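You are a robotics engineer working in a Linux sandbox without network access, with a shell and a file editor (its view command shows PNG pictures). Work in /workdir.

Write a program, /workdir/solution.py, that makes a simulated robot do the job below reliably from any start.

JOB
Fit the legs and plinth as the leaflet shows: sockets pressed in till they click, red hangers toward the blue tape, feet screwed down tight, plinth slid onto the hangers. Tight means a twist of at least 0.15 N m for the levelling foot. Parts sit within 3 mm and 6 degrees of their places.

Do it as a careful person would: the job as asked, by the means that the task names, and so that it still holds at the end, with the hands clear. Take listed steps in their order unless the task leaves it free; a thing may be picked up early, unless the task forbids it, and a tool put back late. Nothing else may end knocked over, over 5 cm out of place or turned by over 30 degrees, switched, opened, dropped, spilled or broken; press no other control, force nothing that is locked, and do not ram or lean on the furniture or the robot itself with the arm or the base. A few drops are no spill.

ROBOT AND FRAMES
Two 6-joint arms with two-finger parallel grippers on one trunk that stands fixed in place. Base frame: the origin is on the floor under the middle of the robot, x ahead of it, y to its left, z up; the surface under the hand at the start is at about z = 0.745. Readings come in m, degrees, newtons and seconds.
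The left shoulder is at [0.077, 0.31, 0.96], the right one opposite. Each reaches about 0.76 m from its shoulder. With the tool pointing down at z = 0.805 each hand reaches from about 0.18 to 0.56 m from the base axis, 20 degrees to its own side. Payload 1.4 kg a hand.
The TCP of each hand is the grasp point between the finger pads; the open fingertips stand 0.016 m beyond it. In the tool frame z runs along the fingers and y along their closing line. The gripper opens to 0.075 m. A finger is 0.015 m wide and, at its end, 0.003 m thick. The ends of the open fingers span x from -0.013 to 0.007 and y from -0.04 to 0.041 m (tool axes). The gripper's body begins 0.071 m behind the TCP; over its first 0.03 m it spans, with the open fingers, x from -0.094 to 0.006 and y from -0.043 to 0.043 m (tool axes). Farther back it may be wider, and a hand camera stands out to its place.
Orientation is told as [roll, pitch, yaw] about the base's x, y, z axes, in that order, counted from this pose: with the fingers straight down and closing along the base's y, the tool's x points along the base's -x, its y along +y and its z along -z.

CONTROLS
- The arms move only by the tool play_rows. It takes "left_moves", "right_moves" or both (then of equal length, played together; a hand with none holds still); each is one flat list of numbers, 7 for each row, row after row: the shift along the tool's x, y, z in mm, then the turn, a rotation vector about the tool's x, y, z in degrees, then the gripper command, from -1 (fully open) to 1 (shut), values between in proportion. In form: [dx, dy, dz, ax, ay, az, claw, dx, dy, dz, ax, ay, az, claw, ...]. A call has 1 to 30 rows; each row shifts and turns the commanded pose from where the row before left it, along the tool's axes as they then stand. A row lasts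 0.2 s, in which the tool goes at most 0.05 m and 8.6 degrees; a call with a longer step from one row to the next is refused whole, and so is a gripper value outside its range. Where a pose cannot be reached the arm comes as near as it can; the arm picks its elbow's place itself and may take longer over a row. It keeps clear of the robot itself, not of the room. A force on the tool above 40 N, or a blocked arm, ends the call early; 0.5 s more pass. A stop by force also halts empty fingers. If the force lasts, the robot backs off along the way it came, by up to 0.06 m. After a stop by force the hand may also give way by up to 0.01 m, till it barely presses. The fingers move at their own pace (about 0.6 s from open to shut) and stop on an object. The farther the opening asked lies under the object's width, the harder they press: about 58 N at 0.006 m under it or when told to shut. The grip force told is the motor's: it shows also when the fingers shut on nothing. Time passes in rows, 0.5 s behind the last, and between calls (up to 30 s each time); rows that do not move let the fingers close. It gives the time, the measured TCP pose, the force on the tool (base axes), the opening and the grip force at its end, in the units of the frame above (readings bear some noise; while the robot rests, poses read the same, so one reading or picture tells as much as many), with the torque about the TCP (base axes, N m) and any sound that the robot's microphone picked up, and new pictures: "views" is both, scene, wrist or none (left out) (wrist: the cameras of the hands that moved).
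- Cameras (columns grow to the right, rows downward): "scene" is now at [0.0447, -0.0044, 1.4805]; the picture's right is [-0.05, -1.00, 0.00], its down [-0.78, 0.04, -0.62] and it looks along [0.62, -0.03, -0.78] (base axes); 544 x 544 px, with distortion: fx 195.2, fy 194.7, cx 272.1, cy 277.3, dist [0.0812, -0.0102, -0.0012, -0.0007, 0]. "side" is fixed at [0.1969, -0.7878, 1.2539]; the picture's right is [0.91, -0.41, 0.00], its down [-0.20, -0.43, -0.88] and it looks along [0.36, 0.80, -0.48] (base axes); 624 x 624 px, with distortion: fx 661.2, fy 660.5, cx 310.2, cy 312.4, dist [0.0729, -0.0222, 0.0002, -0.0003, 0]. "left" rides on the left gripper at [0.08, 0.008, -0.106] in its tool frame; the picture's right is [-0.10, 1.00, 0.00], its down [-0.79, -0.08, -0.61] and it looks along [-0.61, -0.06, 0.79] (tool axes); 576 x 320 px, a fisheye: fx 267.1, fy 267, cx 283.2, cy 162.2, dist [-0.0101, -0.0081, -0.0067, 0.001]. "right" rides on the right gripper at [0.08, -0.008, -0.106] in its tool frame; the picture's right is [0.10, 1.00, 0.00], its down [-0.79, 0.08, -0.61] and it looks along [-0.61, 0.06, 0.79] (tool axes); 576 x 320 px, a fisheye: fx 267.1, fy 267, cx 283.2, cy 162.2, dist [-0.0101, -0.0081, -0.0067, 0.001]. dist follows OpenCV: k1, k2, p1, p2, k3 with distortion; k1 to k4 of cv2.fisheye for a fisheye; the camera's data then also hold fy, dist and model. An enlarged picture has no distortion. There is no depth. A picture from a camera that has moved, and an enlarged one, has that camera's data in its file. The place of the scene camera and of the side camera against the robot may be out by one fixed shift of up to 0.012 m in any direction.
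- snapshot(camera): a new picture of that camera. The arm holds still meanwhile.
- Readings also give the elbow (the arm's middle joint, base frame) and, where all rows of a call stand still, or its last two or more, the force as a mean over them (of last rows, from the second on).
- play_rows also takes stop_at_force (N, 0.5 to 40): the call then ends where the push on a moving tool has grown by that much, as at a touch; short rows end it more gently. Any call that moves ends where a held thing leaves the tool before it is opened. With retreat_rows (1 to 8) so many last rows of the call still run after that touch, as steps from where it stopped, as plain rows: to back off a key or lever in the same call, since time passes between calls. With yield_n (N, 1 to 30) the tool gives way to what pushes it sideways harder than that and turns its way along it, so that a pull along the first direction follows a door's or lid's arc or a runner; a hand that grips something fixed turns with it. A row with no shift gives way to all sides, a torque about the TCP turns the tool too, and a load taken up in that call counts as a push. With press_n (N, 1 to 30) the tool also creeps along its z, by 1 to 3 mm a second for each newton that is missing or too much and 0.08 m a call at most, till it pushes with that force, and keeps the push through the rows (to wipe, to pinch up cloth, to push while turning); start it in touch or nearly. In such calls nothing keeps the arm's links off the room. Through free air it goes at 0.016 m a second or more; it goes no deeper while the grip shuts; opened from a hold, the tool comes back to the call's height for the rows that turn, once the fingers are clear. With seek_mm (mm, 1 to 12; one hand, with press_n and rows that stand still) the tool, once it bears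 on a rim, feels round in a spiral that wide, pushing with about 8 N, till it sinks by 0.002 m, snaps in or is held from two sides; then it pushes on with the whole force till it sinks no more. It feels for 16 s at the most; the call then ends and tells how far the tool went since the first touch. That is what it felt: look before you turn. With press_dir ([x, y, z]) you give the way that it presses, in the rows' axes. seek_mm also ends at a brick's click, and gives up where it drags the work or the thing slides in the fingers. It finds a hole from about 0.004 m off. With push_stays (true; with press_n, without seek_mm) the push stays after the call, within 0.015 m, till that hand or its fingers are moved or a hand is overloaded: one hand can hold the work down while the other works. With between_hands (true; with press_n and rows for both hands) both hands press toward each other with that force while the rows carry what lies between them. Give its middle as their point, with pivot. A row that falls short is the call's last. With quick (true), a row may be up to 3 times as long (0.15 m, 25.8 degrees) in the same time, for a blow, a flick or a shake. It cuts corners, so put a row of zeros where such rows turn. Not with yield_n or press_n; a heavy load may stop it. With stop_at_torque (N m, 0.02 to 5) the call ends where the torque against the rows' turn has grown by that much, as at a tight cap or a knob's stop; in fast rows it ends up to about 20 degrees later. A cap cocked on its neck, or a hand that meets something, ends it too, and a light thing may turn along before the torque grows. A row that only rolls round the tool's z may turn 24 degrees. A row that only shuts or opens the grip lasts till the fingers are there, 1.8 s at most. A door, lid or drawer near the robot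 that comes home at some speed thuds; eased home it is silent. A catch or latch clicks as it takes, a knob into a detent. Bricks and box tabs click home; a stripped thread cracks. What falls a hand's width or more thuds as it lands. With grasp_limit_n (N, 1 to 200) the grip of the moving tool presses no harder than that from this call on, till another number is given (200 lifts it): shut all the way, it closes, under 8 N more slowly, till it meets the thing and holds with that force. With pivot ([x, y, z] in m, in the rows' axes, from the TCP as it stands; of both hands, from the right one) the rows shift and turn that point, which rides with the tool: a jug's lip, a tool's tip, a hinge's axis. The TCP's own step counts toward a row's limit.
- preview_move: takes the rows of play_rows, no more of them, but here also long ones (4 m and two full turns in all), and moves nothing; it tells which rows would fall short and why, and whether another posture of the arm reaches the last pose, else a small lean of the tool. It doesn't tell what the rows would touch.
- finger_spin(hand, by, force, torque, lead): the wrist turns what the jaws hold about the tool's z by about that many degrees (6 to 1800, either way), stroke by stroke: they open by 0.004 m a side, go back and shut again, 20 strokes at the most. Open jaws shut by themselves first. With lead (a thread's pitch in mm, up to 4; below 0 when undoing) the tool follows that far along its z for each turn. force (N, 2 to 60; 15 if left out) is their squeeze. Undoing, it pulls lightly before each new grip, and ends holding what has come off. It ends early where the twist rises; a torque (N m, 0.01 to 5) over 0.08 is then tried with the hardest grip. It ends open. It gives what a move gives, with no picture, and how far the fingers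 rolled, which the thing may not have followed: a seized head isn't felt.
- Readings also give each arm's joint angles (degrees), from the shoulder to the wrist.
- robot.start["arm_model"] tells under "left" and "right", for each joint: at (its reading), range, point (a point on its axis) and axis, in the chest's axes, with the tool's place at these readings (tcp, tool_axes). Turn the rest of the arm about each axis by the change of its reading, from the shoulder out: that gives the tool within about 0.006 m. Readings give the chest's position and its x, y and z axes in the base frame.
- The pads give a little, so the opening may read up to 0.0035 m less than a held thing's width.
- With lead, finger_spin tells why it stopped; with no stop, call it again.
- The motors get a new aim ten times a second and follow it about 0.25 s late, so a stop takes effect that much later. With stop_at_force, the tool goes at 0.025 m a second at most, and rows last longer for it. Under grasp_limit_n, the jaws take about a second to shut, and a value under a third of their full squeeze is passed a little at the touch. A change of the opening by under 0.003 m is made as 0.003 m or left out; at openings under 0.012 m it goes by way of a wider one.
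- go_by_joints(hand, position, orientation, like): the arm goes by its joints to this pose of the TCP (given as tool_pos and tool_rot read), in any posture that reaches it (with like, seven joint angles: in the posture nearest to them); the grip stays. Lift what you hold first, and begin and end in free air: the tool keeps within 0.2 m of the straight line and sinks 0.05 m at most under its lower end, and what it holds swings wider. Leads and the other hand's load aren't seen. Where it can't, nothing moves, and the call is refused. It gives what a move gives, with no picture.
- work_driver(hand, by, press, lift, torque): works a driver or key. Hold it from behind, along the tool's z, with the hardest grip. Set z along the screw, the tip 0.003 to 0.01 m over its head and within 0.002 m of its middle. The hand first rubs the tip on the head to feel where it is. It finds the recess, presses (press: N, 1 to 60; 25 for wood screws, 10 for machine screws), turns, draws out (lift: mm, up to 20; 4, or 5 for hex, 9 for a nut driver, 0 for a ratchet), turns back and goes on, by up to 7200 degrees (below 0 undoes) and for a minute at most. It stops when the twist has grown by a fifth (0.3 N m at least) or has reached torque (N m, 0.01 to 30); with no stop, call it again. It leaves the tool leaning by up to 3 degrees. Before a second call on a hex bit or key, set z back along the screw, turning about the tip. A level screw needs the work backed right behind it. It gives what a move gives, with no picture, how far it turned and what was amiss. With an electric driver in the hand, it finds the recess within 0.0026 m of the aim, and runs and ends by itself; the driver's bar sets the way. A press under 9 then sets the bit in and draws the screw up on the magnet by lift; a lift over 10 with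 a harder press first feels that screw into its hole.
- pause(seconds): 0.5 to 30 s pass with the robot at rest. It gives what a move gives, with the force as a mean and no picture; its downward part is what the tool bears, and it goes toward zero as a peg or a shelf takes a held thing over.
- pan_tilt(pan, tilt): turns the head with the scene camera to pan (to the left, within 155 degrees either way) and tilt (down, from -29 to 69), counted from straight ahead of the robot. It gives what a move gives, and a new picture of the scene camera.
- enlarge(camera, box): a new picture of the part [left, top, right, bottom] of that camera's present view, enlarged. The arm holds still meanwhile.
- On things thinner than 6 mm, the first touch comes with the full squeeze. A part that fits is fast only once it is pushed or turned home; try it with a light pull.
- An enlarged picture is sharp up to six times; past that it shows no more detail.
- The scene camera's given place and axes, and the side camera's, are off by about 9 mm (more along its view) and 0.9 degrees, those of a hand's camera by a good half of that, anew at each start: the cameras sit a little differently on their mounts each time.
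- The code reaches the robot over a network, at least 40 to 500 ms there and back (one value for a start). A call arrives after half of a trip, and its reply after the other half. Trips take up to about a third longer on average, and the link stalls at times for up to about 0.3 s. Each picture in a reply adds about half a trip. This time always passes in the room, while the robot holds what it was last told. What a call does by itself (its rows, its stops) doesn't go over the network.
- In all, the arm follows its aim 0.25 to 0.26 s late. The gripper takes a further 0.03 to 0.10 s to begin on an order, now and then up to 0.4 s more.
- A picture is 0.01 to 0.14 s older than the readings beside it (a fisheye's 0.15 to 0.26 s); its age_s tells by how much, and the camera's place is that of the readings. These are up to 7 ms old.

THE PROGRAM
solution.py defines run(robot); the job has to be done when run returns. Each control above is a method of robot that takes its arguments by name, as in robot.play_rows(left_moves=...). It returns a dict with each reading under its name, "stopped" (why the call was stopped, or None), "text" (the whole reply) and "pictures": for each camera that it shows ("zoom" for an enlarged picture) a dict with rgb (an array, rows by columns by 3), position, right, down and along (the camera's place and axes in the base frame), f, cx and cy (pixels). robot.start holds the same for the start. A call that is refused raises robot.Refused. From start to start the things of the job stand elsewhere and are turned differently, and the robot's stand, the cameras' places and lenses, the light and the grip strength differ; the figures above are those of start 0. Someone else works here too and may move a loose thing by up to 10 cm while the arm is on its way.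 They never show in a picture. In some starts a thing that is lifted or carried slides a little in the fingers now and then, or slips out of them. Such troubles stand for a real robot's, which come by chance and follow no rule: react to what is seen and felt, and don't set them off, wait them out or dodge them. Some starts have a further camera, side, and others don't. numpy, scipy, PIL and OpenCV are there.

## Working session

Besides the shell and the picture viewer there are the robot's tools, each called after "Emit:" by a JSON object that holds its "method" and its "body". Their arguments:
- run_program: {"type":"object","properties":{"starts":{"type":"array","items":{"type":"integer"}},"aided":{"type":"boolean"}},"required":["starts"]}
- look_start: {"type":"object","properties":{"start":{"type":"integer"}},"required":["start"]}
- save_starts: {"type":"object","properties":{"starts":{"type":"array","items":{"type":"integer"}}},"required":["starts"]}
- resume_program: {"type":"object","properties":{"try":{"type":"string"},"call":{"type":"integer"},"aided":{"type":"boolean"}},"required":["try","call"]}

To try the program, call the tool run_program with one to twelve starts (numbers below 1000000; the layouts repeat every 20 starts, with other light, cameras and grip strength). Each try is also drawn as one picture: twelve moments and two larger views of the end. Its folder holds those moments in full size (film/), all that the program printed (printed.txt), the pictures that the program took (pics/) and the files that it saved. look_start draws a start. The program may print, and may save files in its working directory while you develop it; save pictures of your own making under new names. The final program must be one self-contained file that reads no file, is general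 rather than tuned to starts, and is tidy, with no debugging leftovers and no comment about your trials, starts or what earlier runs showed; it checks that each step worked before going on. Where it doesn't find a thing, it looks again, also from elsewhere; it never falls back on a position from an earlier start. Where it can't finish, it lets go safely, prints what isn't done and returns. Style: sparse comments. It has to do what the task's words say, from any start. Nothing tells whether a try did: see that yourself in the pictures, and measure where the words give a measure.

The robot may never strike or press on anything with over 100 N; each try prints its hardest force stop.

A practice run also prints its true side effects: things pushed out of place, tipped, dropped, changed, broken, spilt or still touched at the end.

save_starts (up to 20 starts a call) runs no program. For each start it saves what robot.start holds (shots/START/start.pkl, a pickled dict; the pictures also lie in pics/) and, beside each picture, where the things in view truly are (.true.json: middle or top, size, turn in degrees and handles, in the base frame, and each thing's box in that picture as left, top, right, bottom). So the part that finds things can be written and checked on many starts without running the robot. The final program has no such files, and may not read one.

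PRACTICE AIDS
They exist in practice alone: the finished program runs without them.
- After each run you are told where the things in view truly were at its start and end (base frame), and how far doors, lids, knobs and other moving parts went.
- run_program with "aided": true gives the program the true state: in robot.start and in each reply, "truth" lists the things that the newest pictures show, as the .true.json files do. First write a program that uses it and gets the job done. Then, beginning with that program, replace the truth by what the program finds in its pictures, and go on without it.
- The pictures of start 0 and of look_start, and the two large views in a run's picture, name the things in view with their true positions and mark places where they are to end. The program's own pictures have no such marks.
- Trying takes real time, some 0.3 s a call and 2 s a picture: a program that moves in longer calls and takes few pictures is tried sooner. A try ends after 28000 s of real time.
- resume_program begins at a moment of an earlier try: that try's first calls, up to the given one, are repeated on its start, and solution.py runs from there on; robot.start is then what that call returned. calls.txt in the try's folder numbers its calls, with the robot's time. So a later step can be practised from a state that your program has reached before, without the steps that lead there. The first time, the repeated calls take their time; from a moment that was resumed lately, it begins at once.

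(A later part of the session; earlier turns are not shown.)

Emit:
{"method": "run_program", "body": {"starts": [201,202,204,205,207,209,214,215,217,218]}}

```text
start 201: the program ran to its end; ended at 2241 s after 1263 calls; force stops 0; side effects: none; picture: runs/024_start201/film.png
truly, at the start (base frame, m): upturned unit floor middle [0.565, -0.04, 0.765], turned -90.0 degrees; square leg post middle [0.604, 0.152, 0.793], turned 105.0 degrees; square leg post middle [0.409, 0.194, 0.793], turned -72.0 degrees; square leg post middle [0.397, 0.306, 0.793], turned 64.0 degrees; square leg post middle [0.766, 0.306, 0.758], turned 11.0 degrees; plinth hanger middle [0.4, -0.037, 0.762], turned -148.0 degrees; plinth hanger middle [0.502, -0.317, 0.762], turned -176.0 degrees; short plinth middle [0.55, -0.421, 0.798], turned -180.0 degrees; knock in leg socket middle [0.648, 0.328, 0.772], turned 7.0 degrees; knock in leg socket middle [0.519, 0.39, 0.768], turned 86.0 degrees; knock in leg socket middle [0.468, 0.27, 0.772], turned 117.0 degrees; knock in leg socket middle [0.513, 0.17, 0.773], turned 117.0 degrees; levelling foot middle [0.415, -0.233, 0.768], turned -171.0 degrees; levelling foot middle [0.686, -0.348, 0.768], turned -9.0 degrees; levelling foot middle [0.568, -0.277, 0.769], turned 39.0 degrees; levelling foot middle [0.577, -0.366, 0.768], turned -14.0 degrees
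truly, at the end (base frame, m): upturned unit floor middle [0.485, -0.035, 0.765], turned -129.0 degrees; square leg post middle [0.48, 0.078, 0.817], turned 50.0 degrees; square leg post middle [0.472, -0.134, 0.817], turned 141.0 degrees; square leg post middle [0.578, -0.002, 0.817], turned 51.0 degrees; square leg post middle [0.373, -0.054, 0.817], turned 139.0 degrees; plinth hanger middle [0.584, -0.007, 0.808], turned -129.0 degrees; plinth hanger middle [0.477, -0.139, 0.808], turned -129.0 degrees; short plinth middle [0.554, -0.091, 0.818], turned -129.0 degrees; knock in leg socket middle [0.579, -0.002, 0.782], turned -39.0 degrees; knock in leg socket middle [0.472, -0.134, 0.782], turned -39.0 degrees; knock in leg socket middle [0.48, 0.078, 0.782], turned 51.0 degrees; knock in leg socket middle [0.373, -0.054, 0.782], turned -39.0 degrees; levelling foot middle [0.48, 0.078, 0.855], turned -108.0 degrees; levelling foot middle [0.373, -0.054, 0.855], turned -49.0 degrees; levelling foot middle [0.578, -0.002, 0.855], turned 123.0 degrees; levelling foot middle [0.472, -0.134, 0.855], turned 7.0 degrees

start 202: the program ran to its end; ended at 2596 s after 1320 calls; force stops 1, the hardest at 40 N; side effects: none; picture: runs/024_start202/film.png
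truly, at the start (base frame, m): upturned unit floor middle [0.509, -0.059, 0.765], turned -90.0 degrees; square leg post middle [0.421, 0.161, 0.793], turned -97.0 degrees; square leg post middle [0.442, 0.252, 0.793], turned 167.0 degrees; square leg post middle [0.343, 0.291, 0.793], turned -47.0 degrees; square leg post middle [0.353, 0.118, 0.793], turned 20.0 degrees; plinth hanger middle [0.342, -0.201, 0.762], turned -65.0 degrees; plinth hanger middle [0.43, -0.383, 0.762], turned 79.0 degrees; short plinth middle [0.495, -0.439, 0.798], turned -180.0 degrees; knock in leg socket middle [0.51, 0.312, 0.772], turned -79.0 degrees; knock in leg socket middle [0.532, 0.232, 0.773], turned -129.0 degrees; knock in leg socket middle [0.367, 0.375, 0.768], turned 2.0 degrees; knock in leg socket middle [0.624, 0.328, 0.772], turned -30.0 degrees; levelling foot middle [0.622, -0.277, 0.769], turned -173.0 degrees; levelling foot middle [0.607, -0.365, 0.769], turned 127.0 degrees; levelling foot middle [0.451, -0.263, 0.768], turned -179.0 degrees; levelling foot middle [0.515, -0.339, 0.769], turned -90.0 degrees
truly, at the end (base frame, m): upturned unit floor middle [0.423, -0.021, 0.765], turned -115.0 degrees; square leg post middle [0.433, -0.12, 0.817], turned -26.0 degrees; square leg post middle [0.391, 0.088, 0.817], turned -26.0 degrees; square leg post middle [0.318, -0.066, 0.817], turned -115.0 degrees; square leg post middle [0.505, 0.033, 0.817], turned -25.0 degrees; plinth hanger middle [0.512, 0.031, 0.808], turned -114.0 degrees; plinth hanger middle [0.44, -0.123, 0.808], turned -114.0 degrees; short plinth middle [0.504, -0.058, 0.818], turned -115.0 degrees; knock in leg socket middle [0.391, 0.088, 0.782], turned -115.0 degrees; knock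 in leg socket middle [0.433, -0.12, 0.782], turned -25.0 degrees; knock in leg socket middle [0.318, -0.066, 0.782], turned 155.0 degrees; knock in leg socket middle [0.506, 0.034, 0.782], turned -115.0 degrees; levelling foot middle [0.505, 0.033, 0.855], turned -108.0 degrees; levelling foot middle [0.318, -0.066, 0.855], turned 171.0 degrees; levelling foot middle [0.433, -0.12, 0.855], turned 172.0 degrees; levelling foot middle [0.391, 0.088, 0.855], turned -54.0 degrees

start 204: the program ran to its end; ended at 1919 s after 1159 calls; force stops 0; side effects: none; picture: runs/024_start204/film.png
truly, at the start (base frame, m): upturned unit floor middle [0.433, 0.06, 0.765], turned -13.0 degrees; square leg post middle [0.52, 0.25, 0.793], turned -122.0 degrees; square leg post middle [0.39, 0.463, 0.793], turned 22.0 degrees; square leg post middle [0.303, 0.383, 0.793], turned 21.0 degrees; square leg post middle [0.574, 0.24, 0.793], turned 12.0 degrees; plinth hanger middle [0.318, -0.133, 0.762], turned -77.0 degrees; plinth hanger middle [0.363, -0.255, 0.762], turned -28.0 degrees; short plinth middle [0.45, -0.321, 0.798], turned -180.0 degrees; knock in leg socket middle [0.588, 0.313, 0.772], turned 38.0 degrees; knock in leg socket middle [0.46, 0.483, 0.768], turned -98.0 degrees; knock in leg socket middle [0.545, 0.418, 0.772], turned 21.0 degrees; knock in leg socket middle [0.455, 0.275, 0.773], turned -90.0 degrees; levelling foot middle [0.55, -0.14, 0.769], turned -90.0 degrees; levelling foot middle [0.552, -0.256, 0.769], turned 145.0 degrees; levelling foot middle [0.46, -0.164, 0.769], turned -48.0 degrees; levelling foot middle [0.448, -0.267, 0.768], turned -173.0 degrees
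truly, at the end (base frame, m): upturned unit floor middle [0.421, 0.073, 0.765], turned -13.0 degrees; square leg post middle [0.35, 0.143, 0.817], turned 166.0 degrees; square leg post middle [0.516, 0.104, 0.817], turned 77.0 degrees; square leg post middle [0.486, -0.019, 0.817], turned 75.0 degrees; square leg post middle [0.321, 0.02, 0.817], turned 165.0 degrees; plinth hanger middle [0.518, 0.112, 0.808], turned -15.0 degrees; plinth hanger middle [0.352, 0.151, 0.808], turned -16.0 degrees; short plinth middle [0.444, 0.16, 0.818], turned -14.0 degrees; knock in leg socket middle [0.516, 0.104, 0.782], turned -13.0 degrees; knock in leg socket middle [0.487, -0.019, 0.782], turned -103.0 degrees; knock in leg socket middle [0.321, 0.02, 0.782], turned -103.0 degrees; knock in leg socket middle [0.35, 0.143, 0.782], turned 167.0 degrees; levelling foot middle [0.35, 0.143, 0.855], turned -28.0 degrees; levelling foot middle [0.321, 0.019, 0.855], turned 34.0 degrees; levelling foot middle [0.486, -0.019, 0.855], turned -28.0 degrees; levelling foot middle [0.516, 0.104, 0.855], turned -97.0 degrees

start 205: the program ran to its end; ended at 1966 s after 1135 calls; force stops 0; side effects: none; picture: runs/024_start205/film.png
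truly, at the start (base frame, m): upturned unit floor middle [0.513, 0.101, 0.765], turned -89.0 degrees; square leg post middle [0.47, 0.519, 0.793], turned -93.0 degrees; square leg post middle [0.34, 0.279, 0.793], turned 156.0 degrees; square leg post middle [0.442, 0.339, 0.793], turned -90.0 degrees; square leg post middle [0.682, 0.331, 0.777], turned -177.0 degrees; plinth hanger middle [0.345, -0.1, 0.762], turned -43.0 degrees; plinth hanger middle [0.451, -0.176, 0.762], turned -160.0 degrees; short plinth middle [0.507, -0.28, 0.798], turned -179.0 degrees; knock in leg socket middle [0.339, 0.382, 0.768], turned 92.0 degrees; knock in leg socket middle [0.587, 0.318, 0.773], turned -89.0 degrees; knock in leg socket middle [0.488, 0.453, 0.772], turned -166.0 degrees; knock in leg socket middle [0.401, 0.504, 0.772], turned -92.0 degrees; levelling foot middle [0.428, -0.087, 0.768], turned 159.0 degrees; levelling foot middle [0.652, -0.155, 0.768], turned 131.0 degrees; levelling foot middle [0.328, 0.085, 0.759], turned -47.0 degrees; levelling foot middle [0.525, -0.207, 0.769], turned -19.0 degrees
truly, at the end (base frame, m): upturned unit floor middle [0.435, 0.136, 0.765], turned -91.0 degrees; square leg post middle [0.359, 0.053, 0.817], turned 87.0 degrees; square leg post middle [0.485, 0.051, 0.817], turned 89.0 degrees; square leg post middle [0.489, 0.221, 0.817], turned -91.0 degrees; square leg post middle [0.361, 0.222, 0.818], turned 87.0 degrees; plinth hanger middle [0.493, 0.051, 0.808], turned -91.0 degrees; plinth hanger middle [0.496, 0.221, 0.808], turned -90.0 degrees; short plinth middle [0.524, 0.137, 0.818], turned -92.0 degrees; knock in leg socket middle [0.489, 0.22, 0.782], turned -91.0 degrees; knock in leg socket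 middle [0.486, 0.05, 0.782], turned -91.0 degrees; knock in leg socket middle [0.359, 0.053, 0.782], turned 89.0 degrees; knock in leg socket middle [0.362, 0.223, 0.783], turned 179.0 degrees; levelling foot middle [0.485, 0.051, 0.855], turned -167.0 degrees; levelling foot middle [0.36, 0.222, 0.856], turned 174.0 degrees; levelling foot middle [0.489, 0.221, 0.855], turned -2.0 degrees; levelling foot middle [0.359, 0.053, 0.855], turned -6.0 degrees

start 207: the program ran to its end; ended at 2456 s after 1276 calls; force stops 0; side effects: legset foot0 on the floor; picture: runs/024_start207/film.png
truly, at the start (base frame, m): upturned unit floor middle [0.414, 0.109, 0.765], turned -91.0 degrees; square leg post middle [0.254, 0.204, 0.793], turned -71.0 degrees; square leg post middle [0.262, 0.293, 0.793], turned -14.0 degrees; square leg post middle [0.494, 0.293, 0.793], turned 62.0 degrees; square leg post middle [0.305, 0.592, 0.758], turned -6.0 degrees; plinth hanger middle [0.243, 0.0, 0.762], turned 137.0 degrees; plinth hanger middle [0.342, -0.16, 0.762], turned 79.0 degrees; short plinth middle [0.523, -0.302, 0.798], turned 25.0 degrees; knock in leg socket middle [0.498, 0.452, 0.772], turned 107.0 degrees; knock in leg socket middle [0.53, 0.367, 0.772], turned -143.0 degrees; knock in leg socket middle [0.244, 0.403, 0.768], turned -70.0 degrees; knock in leg socket middle [0.365, 0.541, 0.768], turned 168.0 degrees; levelling foot middle [0.215, -0.142, 0.767], turned -87.0 degrees; levelling foot middle [0.427, -0.143, 0.769], turned 68.0 degrees; levelling foot middle [0.566, -0.132, 0.759], turned 86.0 degrees; levelling foot middle [0.33, -0.305, 0.769], turned 96.0 degrees
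truly, at the end (base frame, m): upturned unit floor middle [0.414, 0.112, 0.765], turned -90.0 degrees; square leg post middle [0.466, 0.197, 0.817], turned -1.0 degrees; square leg post middle [0.34, 0.026, 0.817], turned 179.0 degrees; square leg post middle [0.467, 0.027, 0.817], turned 89.0 degrees; square leg post middle [0.339, 0.196, 0.817], turned -180.0 degrees; plinth hanger middle [0.475, 0.026, 0.808], turned -92.0 degrees; plinth hanger middle [0.474, 0.196, 0.808], turned -92.0 degrees; short plinth middle [0.523, -0.302, 0.798], turned 25.0 degrees; knock in leg socket middle [0.34, 0.026, 0.782], turned 0.0 degrees; knock in leg socket middle [0.467, 0.027, 0.782], turned -90.0 degrees; knock in leg socket middle [0.466, 0.197, 0.782], turned -90.0 degrees; knock in leg socket middle [0.339, 0.196, 0.782], turned 0.0 degrees; levelling foot middle [-0.18, 0.483, 0.014], turned 52.0 degrees; levelling foot middle [0.467, 0.027, 0.855], turned 36.0 degrees; levelling foot middle [0.34, 0.026, 0.855], turned 82.0 degrees; levelling foot middle [0.466, 0.197, 0.855], turned 34.0 degrees
Giving up: no foot can be brought to its place
Not done: 1 x foot, 1 x plinth

start 209: the program ran to its end; ended at 2102 s after 1269 calls; force stops 0; side effects: none; picture: runs/024_start209/film.png
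truly, at the start (base frame, m): upturned unit floor middle [0.413, 0.097, 0.765], turned -90.0 degrees; square leg post middle [0.367, 0.578, 0.758], turned 66.0 degrees; square leg post middle [0.355, 0.402, 0.793], turned -179.0 degrees; square leg post middle [0.302, 0.479, 0.793], turned -95.0 degrees; square leg post middle [0.417, 0.378, 0.793], turned -63.0 degrees; plinth hanger middle [0.261, -0.099, 0.762], turned -61.0 degrees; plinth hanger middle [0.352, -0.233, 0.762], turned 88.0 degrees; short plinth middle [0.4, -0.283, 0.798], turned -180.0 degrees; knock in leg socket middle [0.242, 0.351, 0.768], turned 110.0 degrees; knock in leg socket middle [0.527, 0.286, 0.772], turned 46.0 degrees; knock in leg socket middle [0.56, 0.414, 0.768], turned -6.0 degrees; knock in leg socket middle [0.446, 0.503, 0.772], turned -92.0 degrees; levelling foot middle [0.566, -0.165, 0.759], turned -136.0 degrees; levelling foot middle [0.467, -0.161, 0.769], turned 1.0 degrees; levelling foot middle [0.357, -0.144, 0.768], turned -14.0 degrees; levelling foot middle [0.289, -0.177, 0.768], turned -99.0 degrees
truly, at the end (base frame, m): upturned unit floor middle [0.342, 0.057, 0.765], turned -93.0 degrees; square leg post middle [0.262, -0.024, 0.817], turned -4.0 degrees; square leg post middle [0.271, 0.146, 0.817], turned 85.0 degrees; square leg post middle [0.388, -0.031, 0.817], turned 177.0 degrees; square leg post middle [0.398, 0.139, 0.817], turned 177.0 degrees; plinth hanger middle [0.405, 0.138, 0.808], turned -93.0 degrees; plinth hanger middle [0.395, -0.032, 0.808], turned -93.0 degrees; short plinth middle [0.429, 0.051, 0.818], turned -93.0 degrees; knock in leg socket middle [0.398, 0.139, 0.782], turned 87.0 degrees; knock in leg socket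 middle [0.262, -0.024, 0.782], turned -3.0 degrees; knock in leg socket middle [0.389, -0.031, 0.782], turned -93.0 degrees; knock in leg socket middle [0.271, 0.146, 0.782], turned 177.0 degrees; levelling foot middle [0.262, -0.024, 0.855], turned -140.0 degrees; levelling foot middle [0.271, 0.146, 0.855], turned 75.0 degrees; levelling foot middle [0.398, 0.139, 0.855], turned -137.0 degrees; levelling foot middle [0.388, -0.031, 0.855], turned 134.0 degrees

start 214: the program ran to its end; ended at 2499 s after 1220 calls; force stops 0; side effects: none; picture: runs/024_start214/film.png
truly, at the start (base frame, m): upturned unit floor middle [0.515, -0.095, 0.765], turned -89.0 degrees; square leg post middle [0.493, 0.176, 0.793], turned 114.0 degrees; square leg post middle [0.415, 0.157, 0.793], turned 6.0 degrees; square leg post middle [0.401, 0.381, 0.758], turned -179.0 degrees; square leg post middle [0.621, 0.078, 0.793], turned -122.0 degrees; plinth hanger middle [0.348, -0.108, 0.762], turned 166.0 degrees; plinth hanger middle [0.43, -0.392, 0.762], turned -52.0 degrees; short plinth middle [0.584, -0.507, 0.798], turned 19.0 degrees; knock in leg socket middle [0.557, 0.31, 0.772], turned 110.0 degrees; knock in leg socket middle [0.346, 0.102, 0.768], turned -179.0 degrees; knock in leg socket middle [0.599, 0.18, 0.772], turned -114.0 degrees; knock in leg socket middle [0.361, 0.339, 0.768], turned -84.0 degrees; levelling foot middle [0.329, -0.301, 0.759], turned -89.0 degrees; levelling foot middle [0.634, -0.405, 0.769], turned 179.0 degrees; levelling foot middle [0.522, -0.295, 0.769], turned -89.0 degrees; levelling foot middle [0.499, -0.356, 0.769], turned 5.0 degrees
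truly, at the end (base frame, m): upturned unit floor middle [0.44, -0.134, 0.765], turned -91.0 degrees; square leg post middle [0.491, -0.22, 0.817], turned -91.0 degrees; square leg post middle [0.493, -0.05, 0.817], turned -1.0 degrees; square leg post middle [0.366, -0.048, 0.817], turned 88.0 degrees; square leg post middle [0.365, -0.218, 0.817], turned 88.0 degrees; plinth hanger middle [0.5, -0.05, 0.808], turned -91.0 degrees; plinth hanger middle [0.499, -0.22, 0.808], turned -91.0 degrees; short plinth middle [0.529, -0.136, 0.818], turned -91.0 degrees; knock in leg socket middle [0.366, -0.048, 0.782], turned 89.0 degrees; knock in leg socket middle [0.365, -0.218, 0.782], turned 89.0 degrees; knock in leg socket middle [0.492, -0.219, 0.782], turned -1.0 degrees; knock in leg socket middle [0.493, -0.049, 0.782], turned -91.0 degrees; levelling foot middle [0.493, -0.05, 0.855], turned -73.0 degrees; levelling foot middle [0.366, -0.048, 0.855], turned -168.0 degrees; levelling foot middle [0.491, -0.22, 0.855], turned 105.0 degrees; levelling foot middle [0.364, -0.217, 0.855], turned -39.0 degrees

start 215: the program ran to its end; ended at 1906 s after 1049 calls; force stops 0; side effects: none; picture: runs/024_start215/film.png
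truly, at the start (base frame, m): upturned unit floor middle [0.348, 0.074, 0.765], turned 180.0 degrees; square leg post middle [0.546, 0.268, 0.793], turned -172.0 degrees; square leg post middle [0.37, 0.291, 0.793], turned -106.0 degrees; square leg post middle [0.26, 0.425, 0.793], turned -20.0 degrees; square leg post middle [0.492, 0.224, 0.795], turned -59.0 degrees; plinth hanger middle [0.324, -0.079, 0.762], turned 92.0 degrees; plinth hanger middle [0.254, -0.181, 0.762], turned -24.0 degrees; short plinth middle [0.401, -0.278, 0.798], turned 180.0 degrees; knock in leg socket middle [0.568, 0.458, 0.768], turned 25.0 degrees; knock in leg socket middle [0.372, 0.371, 0.772], turned 89.0 degrees; knock in leg socket middle [0.382, 0.468, 0.772], turned -64.0 degrees; knock in leg socket middle [0.247, 0.24, 0.768], turned -152.0 degrees; levelling foot middle [0.535, -0.102, 0.769], turned 25.0 degrees; levelling foot middle [0.553, -0.216, 0.768], turned -94.0 degrees; levelling foot middle [0.422, -0.097, 0.769], turned -90.0 degrees; levelling foot middle [0.39, -0.191, 0.769], turned -79.0 degrees
truly, at the end (base frame, m): upturned unit floor middle [0.344, 0.073, 0.765], turned 180.0 degrees; square leg post middle [0.259, 0.022, 0.817], turned 0.0 degrees; square leg post middle [0.429, 0.148, 0.817], turned 88.0 degrees; square leg post middle [0.429, 0.021, 0.817], turned -90.0 degrees; square leg post middle [0.26, 0.149, 0.817], turned 178.0 degrees; plinth hanger middle [0.429, 0.013, 0.808], turned 180.0 degrees; plinth hanger middle [0.259, 0.013, 0.808], turned 180.0 degrees; short plinth middle [0.344, -0.017, 0.818], turned 180.0 degrees; knock in leg socket middle [0.429, 0.148, 0.782], turned -90.0 degrees; knock in leg socket middle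 [0.259, 0.149, 0.782], turned 90.0 degrees; knock in leg socket middle [0.259, 0.022, 0.782], turned 180.0 degrees; knock in leg socket middle [0.429, 0.021, 0.782], turned 180.0 degrees; levelling foot middle [0.429, 0.021, 0.855], turned 25.0 degrees; levelling foot middle [0.26, 0.149, 0.855], turned 14.0 degrees; levelling foot middle [0.429, 0.148, 0.855], turned 163.0 degrees; levelling foot middle [0.259, 0.022, 0.855], turned -79.0 degrees

start 217: the program ran to its end; ended at 1892 s after 1092 calls; force stops 0; side effects: none; picture: runs/024_start217/film.png
truly, at the start (base frame, m): upturned unit floor middle [0.465, 0.06, 0.765], turned -90.0 degrees; square leg post middle [0.458, 0.411, 0.793], turned -104.0 degrees; square leg post middle [0.368, 0.523, 0.758], turned 100.0 degrees; square leg post middle [0.537, 0.394, 0.793], turned -9.0 degrees; square leg post middle [0.532, 0.443, 0.793], turned -79.0 degrees; plinth hanger middle [0.295, -0.102, 0.762], turned 165.0 degrees; plinth hanger middle [0.332, -0.247, 0.762], turned 167.0 degrees; short plinth middle [0.45, -0.321, 0.798], turned -180.0 degrees; knock in leg socket middle [0.605, 0.369, 0.768], turned -12.0 degrees; knock in leg socket middle [0.514, 0.292, 0.773], turned 128.0 degrees; knock in leg socket middle [0.425, 0.332, 0.772], turned -141.0 degrees; knock in leg socket middle [0.383, 0.248, 0.772], turned -36.0 degrees; levelling foot middle [0.584, -0.127, 0.769], turned 106.0 degrees; levelling foot middle [0.6, -0.234, 0.768], turned 43.0 degrees; levelling foot middle [0.47, -0.14, 0.769], turned -90.0 degrees; levelling foot middle [0.456, -0.256, 0.769], turned 122.0 degrees
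truly, at the end (base frame, m): upturned unit floor middle [0.395, 0.052, 0.765], turned -111.0 degrees; square leg post middle [0.474, 0.112, 0.817], turned -113.0 degrees; square leg post middle [0.294, 0.0, 0.817], turned -23.0 degrees; square leg post middle [0.412, -0.047, 0.817], turned 157.0 degrees; square leg post middle [0.355, 0.159, 0.817], turned -112.0 degrees; plinth hanger middle [0.482, 0.108, 0.808], turned -113.0 degrees; plinth hanger middle [0.419, -0.05, 0.808], turned -115.0 degrees; short plinth middle [0.479, 0.017, 0.818], turned -112.0 degrees; knock in leg socket middle [0.474, 0.112, 0.782], turned -111.0 degrees; knock in leg socket middle [0.412, -0.047, 0.782], turned 159.0 degrees; knock in leg socket middle [0.294, 0.0, 0.782], turned 159.0 degrees; knock in leg socket middle [0.356, 0.158, 0.783], turned 159.0 degrees; levelling foot middle [0.355, 0.159, 0.856], turned 174.0 degrees; levelling foot middle [0.294, 0.0, 0.855], turned 13.0 degrees; levelling foot middle [0.474, 0.112, 0.855], turned -52.0 degrees; levelling foot middle [0.412, -0.047, 0.855], turned 141.0 degrees

start 218: the program ran to its end; ended at 2485 s after 1269 calls; force stops 0; side effects: none; picture: runs/024_start218/film.png
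truly, at the start (base frame, m): upturned unit floor middle [0.473, -0.005, 0.765], turned -91.0 degrees; square leg post middle [0.339, 0.39, 0.793], turned 134.0 degrees; square leg post middle [0.39, 0.442, 0.784], turned 133.0 degrees; square leg post middle [0.586, 0.393, 0.793], turned 164.0 degrees; square leg post middle [0.304, -0.033, 0.793], turned 73.0 degrees; plinth hanger middle [0.295, 0.027, 0.76], turned -155.0 degrees; plinth hanger middle [0.342, -0.32, 0.762], turned -159.0 degrees; short plinth middle [0.45, -0.386, 0.798], turned 179.0 degrees; knock in leg socket middle [0.56, 0.303, 0.773], turned -91.0 degrees; knock in leg socket middle [0.373, 0.207, 0.772], turned -159.0 degrees; knock in leg socket middle [0.379, 0.291, 0.772], turned 0.0 degrees; knock in leg socket middle [0.501, 0.392, 0.772], turned -25.0 degrees; levelling foot middle [0.554, -0.207, 0.769], turned -91.0 degrees; levelling foot middle [0.599, -0.319, 0.768], turned 149.0 degrees; levelling foot middle [0.474, -0.205, 0.769], turned -91.0 degrees; levelling foot middle [0.511, -0.33, 0.768], turned 158.0 degrees
truly, at the end (base frame, m): upturned unit floor middle [0.389, -0.018, 0.765], turned -103.0 degrees; square leg post middle [0.335, 0.082, 0.817], turned -15.0 degrees; square leg post middle [0.459, 0.053, 0.817], turned 166.0 degrees; square leg post middle [0.297, -0.083, 0.817], turned 75.0 degrees; square leg post middle [0.42, -0.113, 0.817], turned 76.0 degrees; plinth hanger middle [0.466, 0.05, 0.808], turned -106.0 degrees; plinth hanger middle [0.427, -0.115, 0.808], turned -106.0 degrees; short plinth middle [0.475, -0.041, 0.818], turned -103.0 degrees; knock in leg socket middle [0.297, -0.084, 0.782], turned 167.0 degrees; knock in leg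 socket middle [0.335, 0.082, 0.782], turned 167.0 degrees; knock in leg socket middle [0.459, 0.053, 0.782], turned -103.0 degrees; knock in leg socket middle [0.42, -0.113, 0.782], turned -103.0 degrees; levelling foot middle [0.297, -0.083, 0.855], turned -108.0 degrees; levelling foot middle [0.459, 0.053, 0.855], turned -136.0 degrees; levelling foot middle [0.42, -0.113, 0.855], turned -121.0 degrees; levelling foot middle [0.336, 0.082, 0.855], turned 173.0 degrees
```

```bash
cd /workdir; cat lg.sh; for s in 201 202 204 205 207 209 214 215 217 218; do echo "== $s"; grep -E "TROUBLE|! play_rows.*(force|blocked|left)|detour|DRAG|rest refused" runs/024_start$s/log.txt | cut -c1-170 | head -16; done
```

```text
#!/bin/sh
# lg.sh RUN [from] [to] : compact log
f=runs/$1/log.txt
awk -v a=${2:-0} -v b=${3:-99999} '{if(substr($1,1,1)=="[")n=substr($1,2)+0; if(n>=a&&n<=b)print}' $f | sed -e 's/  */ /g; s/\[ /[/g; s/ \]/]/g; s/stopped in row//g; s/the commanded pose is now the measured one//g' | cut -c1-${W:-200}
== 201
[57 112] TROUBLE the socket is not where it was
[167 298] DRAG right [-80.  40.   0.   0.   0. -20.]
[274 486]       ! play_rows snap stopped in row 6 (left hand): the arm was blocked; the commanded pose is now the measured one
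[702 1264]       ! play_rows None stopped in row 18 (left hand): the torque grew by the amount asked; the commanded pose is now the measured one
[723 1290]       ! play_rows None stopped in row 3 (left hand): the torque grew by the amount asked; the commanded pose is now the measured one
[737 1309] DRAG right [  0. -40.   0.   0.   0. -20.]
[910 1619]       ! play_rows None stopped in row 12 (left hand): the torque grew by the amount asked; the commanded pose is now the measured one
[930 1642]       ! play_rows None stopped in row 3 (left hand): the torque grew by the amount asked; the commanded pose is now the measured one
== 202
[164 354] DRAG right [-80.  40.   0.   0.   0. -20.]
[265 536]       ! play_rows None stopped in row 18 (left hand): the force on the tool passed its limit at 40 N (the readings are from after the stop); the commanded pose 
[266 537] TROUBLE stopped in row 18 (left hand): the force on the tool passed its limit at 40 N (the readings are from after the stop); the commanded pose is now the meas
[733 1458]       ! play_rows None stopped in row 17 (left hand): the torque grew by the amount asked; the commanded pose is now the measured one
[753 1488]       ! play_rows None stopped in row 3 (left hand): the torque grew by the amount asked; the commanded pose is now the measured one
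[1075 2144]       ! play_rows None stopped in row 7 (left hand): the torque grew by the amount asked; the commanded pose is now the measured one
[1096 2172]       ! play_rows None stopped in row 3 (left hand): the torque grew by the amount asked; the commanded pose is now the measured one
== 204
[87 174] TROUBLE the socket is not where it was
[548 945]       ! play_rows None stopped in row 7 (left hand): the torque grew by the amount asked; the commanded pose is now the measured one
[568 968]       ! play_rows None stopped in row 3 (left hand): the torque grew by the amount asked; the commanded pose is now the measured one
[900 1516]       ! play_rows None stopped in row 9 (left hand): the torque grew by the amount asked; the commanded pose is now the measured one
[921 1536]       ! play_rows None stopped in row 3 (left hand): the torque grew by the amount asked; the commanded pose is now the measured one
[1062 1788]       ! play_rows None stopped in row 14 (left hand): the torque grew by the amount asked; the commanded pose is now the measured one
[1083 1810]       ! play_rows None stopped in row 3 (left hand): the torque grew by the amount asked; the commanded pose is now the measured one
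== 205
[143 250] DRAG left [-80.  40.   0.   0.   0.   0.]
[602 1014]       ! play_rows None stopped in row 3 (left hand): the torque grew by the amount asked; the commanded pose is now the measured one
[760 1319]       ! play_rows None stopped in row 9 (left hand): the torque grew by the amount asked; the commanded pose is now the measured one
[894 1568]       ! play_rows None stopped in row 10 (left hand): the torque grew by the amount asked; the commanded pose is now the measured one
[1055 1848]       ! play_rows None stopped in row 10 (left hand): the torque grew by the amount asked; the commanded pose is now the measured one
== 207
[128 214] TROUBLE the floor is not where it was
[575 1027]       ! play_rows None stopped in row 23 (left hand): the torque grew by the amount asked; the commanded pose is now the measured one
[595 1053]       ! play_rows None stopped in row 3 (left hand): the torque grew by the amount asked; the commanded pose is now the measured one
[752 1330]       ! play_rows None stopped in row 8 (left hand): the torque grew by the amount asked; the commanded pose is now the measured one
[904 1614]       ! play_rows None stopped in row 9 (left hand): the torque grew by the amount asked; the commanded pose is now the measured one
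[925 1637]       ! play_rows None stopped in row 3 (left hand): the torque grew by the amount asked; the commanded pose is now the measured one
[956 1686] TROUBLE the foot is not where it was
[970 1699] TROUBLE no foot can be brought to its place
[1009 1801] TROUBLE no foot can be brought to its place
[1053 1909] TROUBLE no foot can be brought to its place
[1097 2018] TROUBLE no foot can be brought to its place
[1141 2126] TROUBLE no foot can be brought to its place
[1185 2236] TROUBLE no foot can be brought to its place
[1229 2343] TROUBLE no foot can be brought to its place
[1273 2452] TROUBLE no foot can be brought to its place
== 209
[134 228] DRAG left [-80. -40.   0.   0.   0.   0.]
[277 441] TROUBLE the socket does not go in
[722 1198]       ! play_rows None stopped in row 6 (left hand): the torque grew by the amount asked; the commanded pose is now the measured one
[743 1220]       ! play_rows None stopped in row 3 (left hand): the torque grew by the amount asked; the commanded pose is now the measured one
[1032 1735]       ! play_rows None stopped in row 20 (left hand): the torque grew by the amount asked; the commanded pose is now the measured one
[1052 1758]       ! play_rows None stopped in row 3 (left hand): the torque grew by the amount asked; the commanded pose is now the measured one
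== 214
[156 352] DRAG right [-80. -40.   0.   0.   0.   0.]
== 215
[500 915]       ! play_rows None stopped in row 9 (left hand): the torque grew by the amount asked; the commanded pose is now the measured one
[521 940]       ! play_rows None stopped in row 3 (left hand): the torque grew by the amount asked; the commanded pose is now the measured one
[673 1222]       ! play_rows None stopped in row 17 (left hand): the torque grew by the amount asked; the commanded pose is now the measured one
[694 1249]       ! play_rows None stopped in row 3 (left hand): the torque grew by the amount asked; the commanded pose is now the measured one
[818 1504]       ! play_rows None stopped in row 17 (left hand): the torque grew by the amount asked; the commanded pose is now the measured one
[968 1795]       ! play_rows None stopped in row 10 (left hand): the torque grew by the amount asked; the commanded pose is now the measured one
[989 1820]       ! play_rows None stopped in row 3 (left hand): the torque grew by the amount asked; the commanded pose is now the measured one
== 217
[138 238] DRAG right [-80.   0.   0.   0.   0. -20.]
[554 963]       ! play_rows None stopped in row 13 (left hand): the torque grew by the amount asked; the commanded pose is now the measured one
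[574 987]       ! play_rows None stopped in row 3 (left hand): the torque grew by the amount asked; the commanded pose is now the measured one
[838 1489]       ! play_rows None stopped in row 9 (left hand): the torque grew by the amount asked; the commanded pose is now the measured one
[859 1511]       ! play_rows None stopped in row 3 (left hand): the torque grew by the amount asked; the commanded pose is now the measured one
== 218
[196 369] DRAG right [-80. -20.   0.   0.   0. -10.]
[271 490]       ! play_rows snap stopped in row 6 (left hand): the arm was blocked; the commanded pose is now the measured one
[717 1412]       ! play_rows None stopped in row 3 (left hand): the torque grew by the amount asked; the commanded pose is now the measured one
[738 1440]       ! play_rows None stopped in row 3 (left hand): the torque grew by the amount asked; the commanded pose is now the measured one
[1036 2036]       ! play_rows None stopped in row 13 (left hand): the torque grew by the amount asked; the commanded pose is now the measured one
[1056 2065]       ! play_rows None stopped in row 3 (left hand): the torque grew by the amount asked; the commanded pose is now the measured one
```

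```bash
cd /workdir; grep -nE "STEP|MOVE|TROUBLE|SURVEY|thud|put down|take" runs/024_start207/log.txt | cut -c1-190 | sed -n 30,90p
```

```text
130:[253 412] STEP post 4
132:[253 412] MOVE left post 3.51 True [0.49 0.3  0.75] [0.47 0.04 0.78] 21.87 22.5
134:[260 427]   take [ 0.78 -0.29 -0.74  0.09 -0.1  -0.19] width 25.4 26.0
145:[280 461] STEP post 6
147:[280 461] MOVE left post 0.18 True [0.27 0.3  0.75] [0.34 0.03 0.78] 1.11 0.0
149:[286 473]   take [ 0.49  0.8   0.41  0.29 -0.15  0.03] width 25.4 26.0
160:[307 512] STEP post 7
162:[307 512] MOVE left post 20.35 False [0.3  0.56 0.76] [0.41 0.63 0.76] 1.59 0.0
164:[314 532]   take [ 0.39 -0.23  0.88 -0.17 -0.09 -0.01] width 25.4 26.0
166:[320 544]   put down [ 0.27 -0.46 -1.04 -0.24 -0.42  0.09]
167:[323 548] STEP post 7
169:[323 548] MOVE left post 12.99 True [0.41 0.63 0.76] [0.34 0.2  0.78] 44.59 45.0
171:[330 562]   take [ 0.11  0.96 -0.14 -0.12  0.1  -0.19] width 25.2 26.0
182:[350 595] STEP hanger 8
184:[350 595] MOVE left hanger 12.04 True [0.26 0.01 0.76] [0.47 0.03 0.8 ] 23.84 30.0
186:[353 610] STEP hanger 8
188:[353 610] MOVE left hanger 6.88 True [0.25 0.01 0.75] [0.47 0.03 0.8 ] 22.83 22.5
190:[360 621]   take [ 0.7  -0.76  0.24  0.13 -0.01 -0.1 ] width 34.0 34.9
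203:[380 658] STEP hanger 9
205:[380 658] MOVE right hanger 10.07 False [ 0.35 -0.15  0.76] [ 0.34 -0.09  0.75] 6.19 0.0
207:[389 682]   take [ 0.25 -0.66  0.34  0.19  0.06  0.32] width 34.0 34.9
209:[396 691]   put down [ 0.12  0.34 -2.26  0.05 -0.02  0.12]
210:[399 695] STEP hanger 9
212:[399 695] MOVE left hanger 1.77 True [ 0.34 -0.09  0.75] [0.47 0.21 0.8 ] 7.46 7.5
214:[411 719]   take [-0.53  0.61 -0.88 -0.2   0.01  0.17] width 34.0 34.9
227:[431 760] STEP foot 10
229:[431 760] MOVE right foot 8.9 True [ 0.43 -0.13  0.75] [0.47 0.04 0.84] 27.67 30.0
231:[440 782]   take [-0.33  0.75  0.12 -0.13  0.17 -0.17] width 42.5 42.4
245:[464 816] STEP foot 10
319:[611 1072] STEP foot 11
321:[611 1072] MOVE right foot 15.01 False [ 0.33 -0.29  0.75] [ 0.33 -0.09  0.75] 1.19 0.0
323:[621 1089]   take [ 0.36 -0.28 -0.11  0.03  0.14  0.04] width 42.3 42.4
325:[627 1098]   put down [ 0.88 -0.45 -1.75 -0.1  -0.09 -0.35]
326:[630 1102] STEP foot 11
328:[630 1102] MOVE left foot 1.0 True [ 0.33 -0.09  0.75] [0.47 0.2  0.84] 7.5 7.5
330:[640 1122]   take [-0.02 -0.97 -0.34  0.19  0.03  0.12] width 42.8 42.4
344:[663 1160] STEP foot 11
395:[771 1350] STEP foot 12
397:[771 1350] MOVE right foot 3.88 True [ 0.56 -0.12  0.74] [0.34 0.04 0.84] 21.73 22.5
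399:[781 1368]   take [-0.04 -0.04 -0.73 -0.13 -0.08 -0.05] width 42.8 42.4
413:[805 1407] STEP foot 12
475:[937 1651] STEP foot 13
477:[937 1651] MOVE left foot 27.69 False [ 0.23 -0.13  0.77] [0.28 0.53 0.78] 6.96 15.0
479:[944 1664]   take [-0.16 -0.82 -1.3   0.48  0.04  0.03] width 42.3 42.4
481:[951 1679]   put down [ 0.6   1.81 -0.61  0.45 -0.01  0.03]
482:[954 1683] STEP foot 13
484:[954 1683] MOVE left foot 12.39 True [0.28 0.53 0.78] [0.34 0.2  0.84] 52.95 37.5
485:[955 1686]       ! play_rows thud None
487:[956 1686] TROUBLE the foot is not where it was
494:[970 1699]     #205 SURVEY board [0.42 0.12] -89.62 0.92 missing [0, 0, 0, 1, 0] []
495:[970 1699] STEP foot 13
497:[970 1699] TROUBLE no foot can be brought to its place
504:[979 1699]     #206 SURVEY board [0.42 0.12] -89.63 0.92 missing [0, 0, 0, 1, 0] []
517:[1009 1801] STEP foot 13
519:[1009 1801] TROUBLE no foot can be brought to its place
526:[1023 1812]     #207 SURVEY board [0.42 0.12] -89.63 0.92 missing [0, 0, 0, 1, 0] []
539:[1053 1909] STEP foot 13
541:[1053 1909] TROUBLE no foot can be brought to its place
548:[1067 1921]     #208 SURVEY board [0.42 0.12] -89.63 0.92 missing [0, 0, 0, 1, 0] []
561:[1097 2018] STEP foot 13
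563:[1097 2018] TROUBLE no foot can be brought to its place
```

```bash
cd /workdir; ./lg.sh 024_start207 937 958; cat sh.py; ls runs/024_start207/ | grep -E "dbg_(00[12]|20[0-5])"; python3 sh.py 024_start207 w620 1 202 203 204
```

```text
[937 1651] STEP foot 13
[937 1651] board effort 13.27 21.19
[937 1651] MOVE left foot 27.69 False [0.23 -0.13 0.77] [0.28 0.53 0.78] 6.96 15.0
[939 1658] #202 locate foot 0.97/145 [-2. -3.3 1.2 -1.5 3.7 -0.5]
[944 1664] take [-0.16 -0.82 -1.3 0.48 0.04 0.03] width 42.3 42.4
[948 1674] #203 in hand 0.93/133 [-0.1 -1.6 1.1 -0.3 -0. -0.]
[951 1679] put down [0.6 1.81 -0.61 0.45 -0.01 0.03]
[954 1683] STEP foot 13
[954 1683] board effort 13.27 21.19
[954 1683] MOVE left foot 12.39 True [0.28 0.53 0.78] [0.34 0.2 0.84] 52.95 37.5
[955 1686] ! play_rows thud None
[956 1686] #204 locate foot 0.00/0 [0. 0. 0. 0. 0. 0.]
[956 1686] TROUBLE the foot is not where it was
import sys,glob,cv2,numpy as np
run=sys.argv[1];sel=sys.argv[2:]
fs=sorted(glob.glob(f'/workdir/runs/{run}/dbg_*.jpg'))
w=400;cols=4
if sel and sel[0].startswith('w'): w=int(sel[0][1:]);cols=1600//w;sel=sel[1:]
if sel:
    want=set()
    for s in sel:
        a=s.split('-');want|=set(range(int(a[0]),int(a[-1])+1))
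    fs=[f for f in fs if int(f.split('dbg_')[1].split('_')[0]) in want]
ims=[cv2.imread(f) for f in fs];ims=[cv2.resize(i,(w,w),interpolation=cv2.INTER_AREA) for i in ims];cols=min(cols,len(ims))
while len(ims)%cols: ims.append(ims[0]*0)
cv2.imwrite('/tmp/a.png',np.vstack([np.hstack(ims[i:i+cols]) for i in range(0,len(ims),cols)]))
dbg_001_scene.jpg
dbg_002_fingers.jpg
dbg_200_floor_0.90.jpg
dbg_201_fitted_foot.jpg
dbg_202_locate_foot.jpg
dbg_203_in_hand.jpg
dbg_204_locate_foot.jpg
dbg_205_scene.jpg
```

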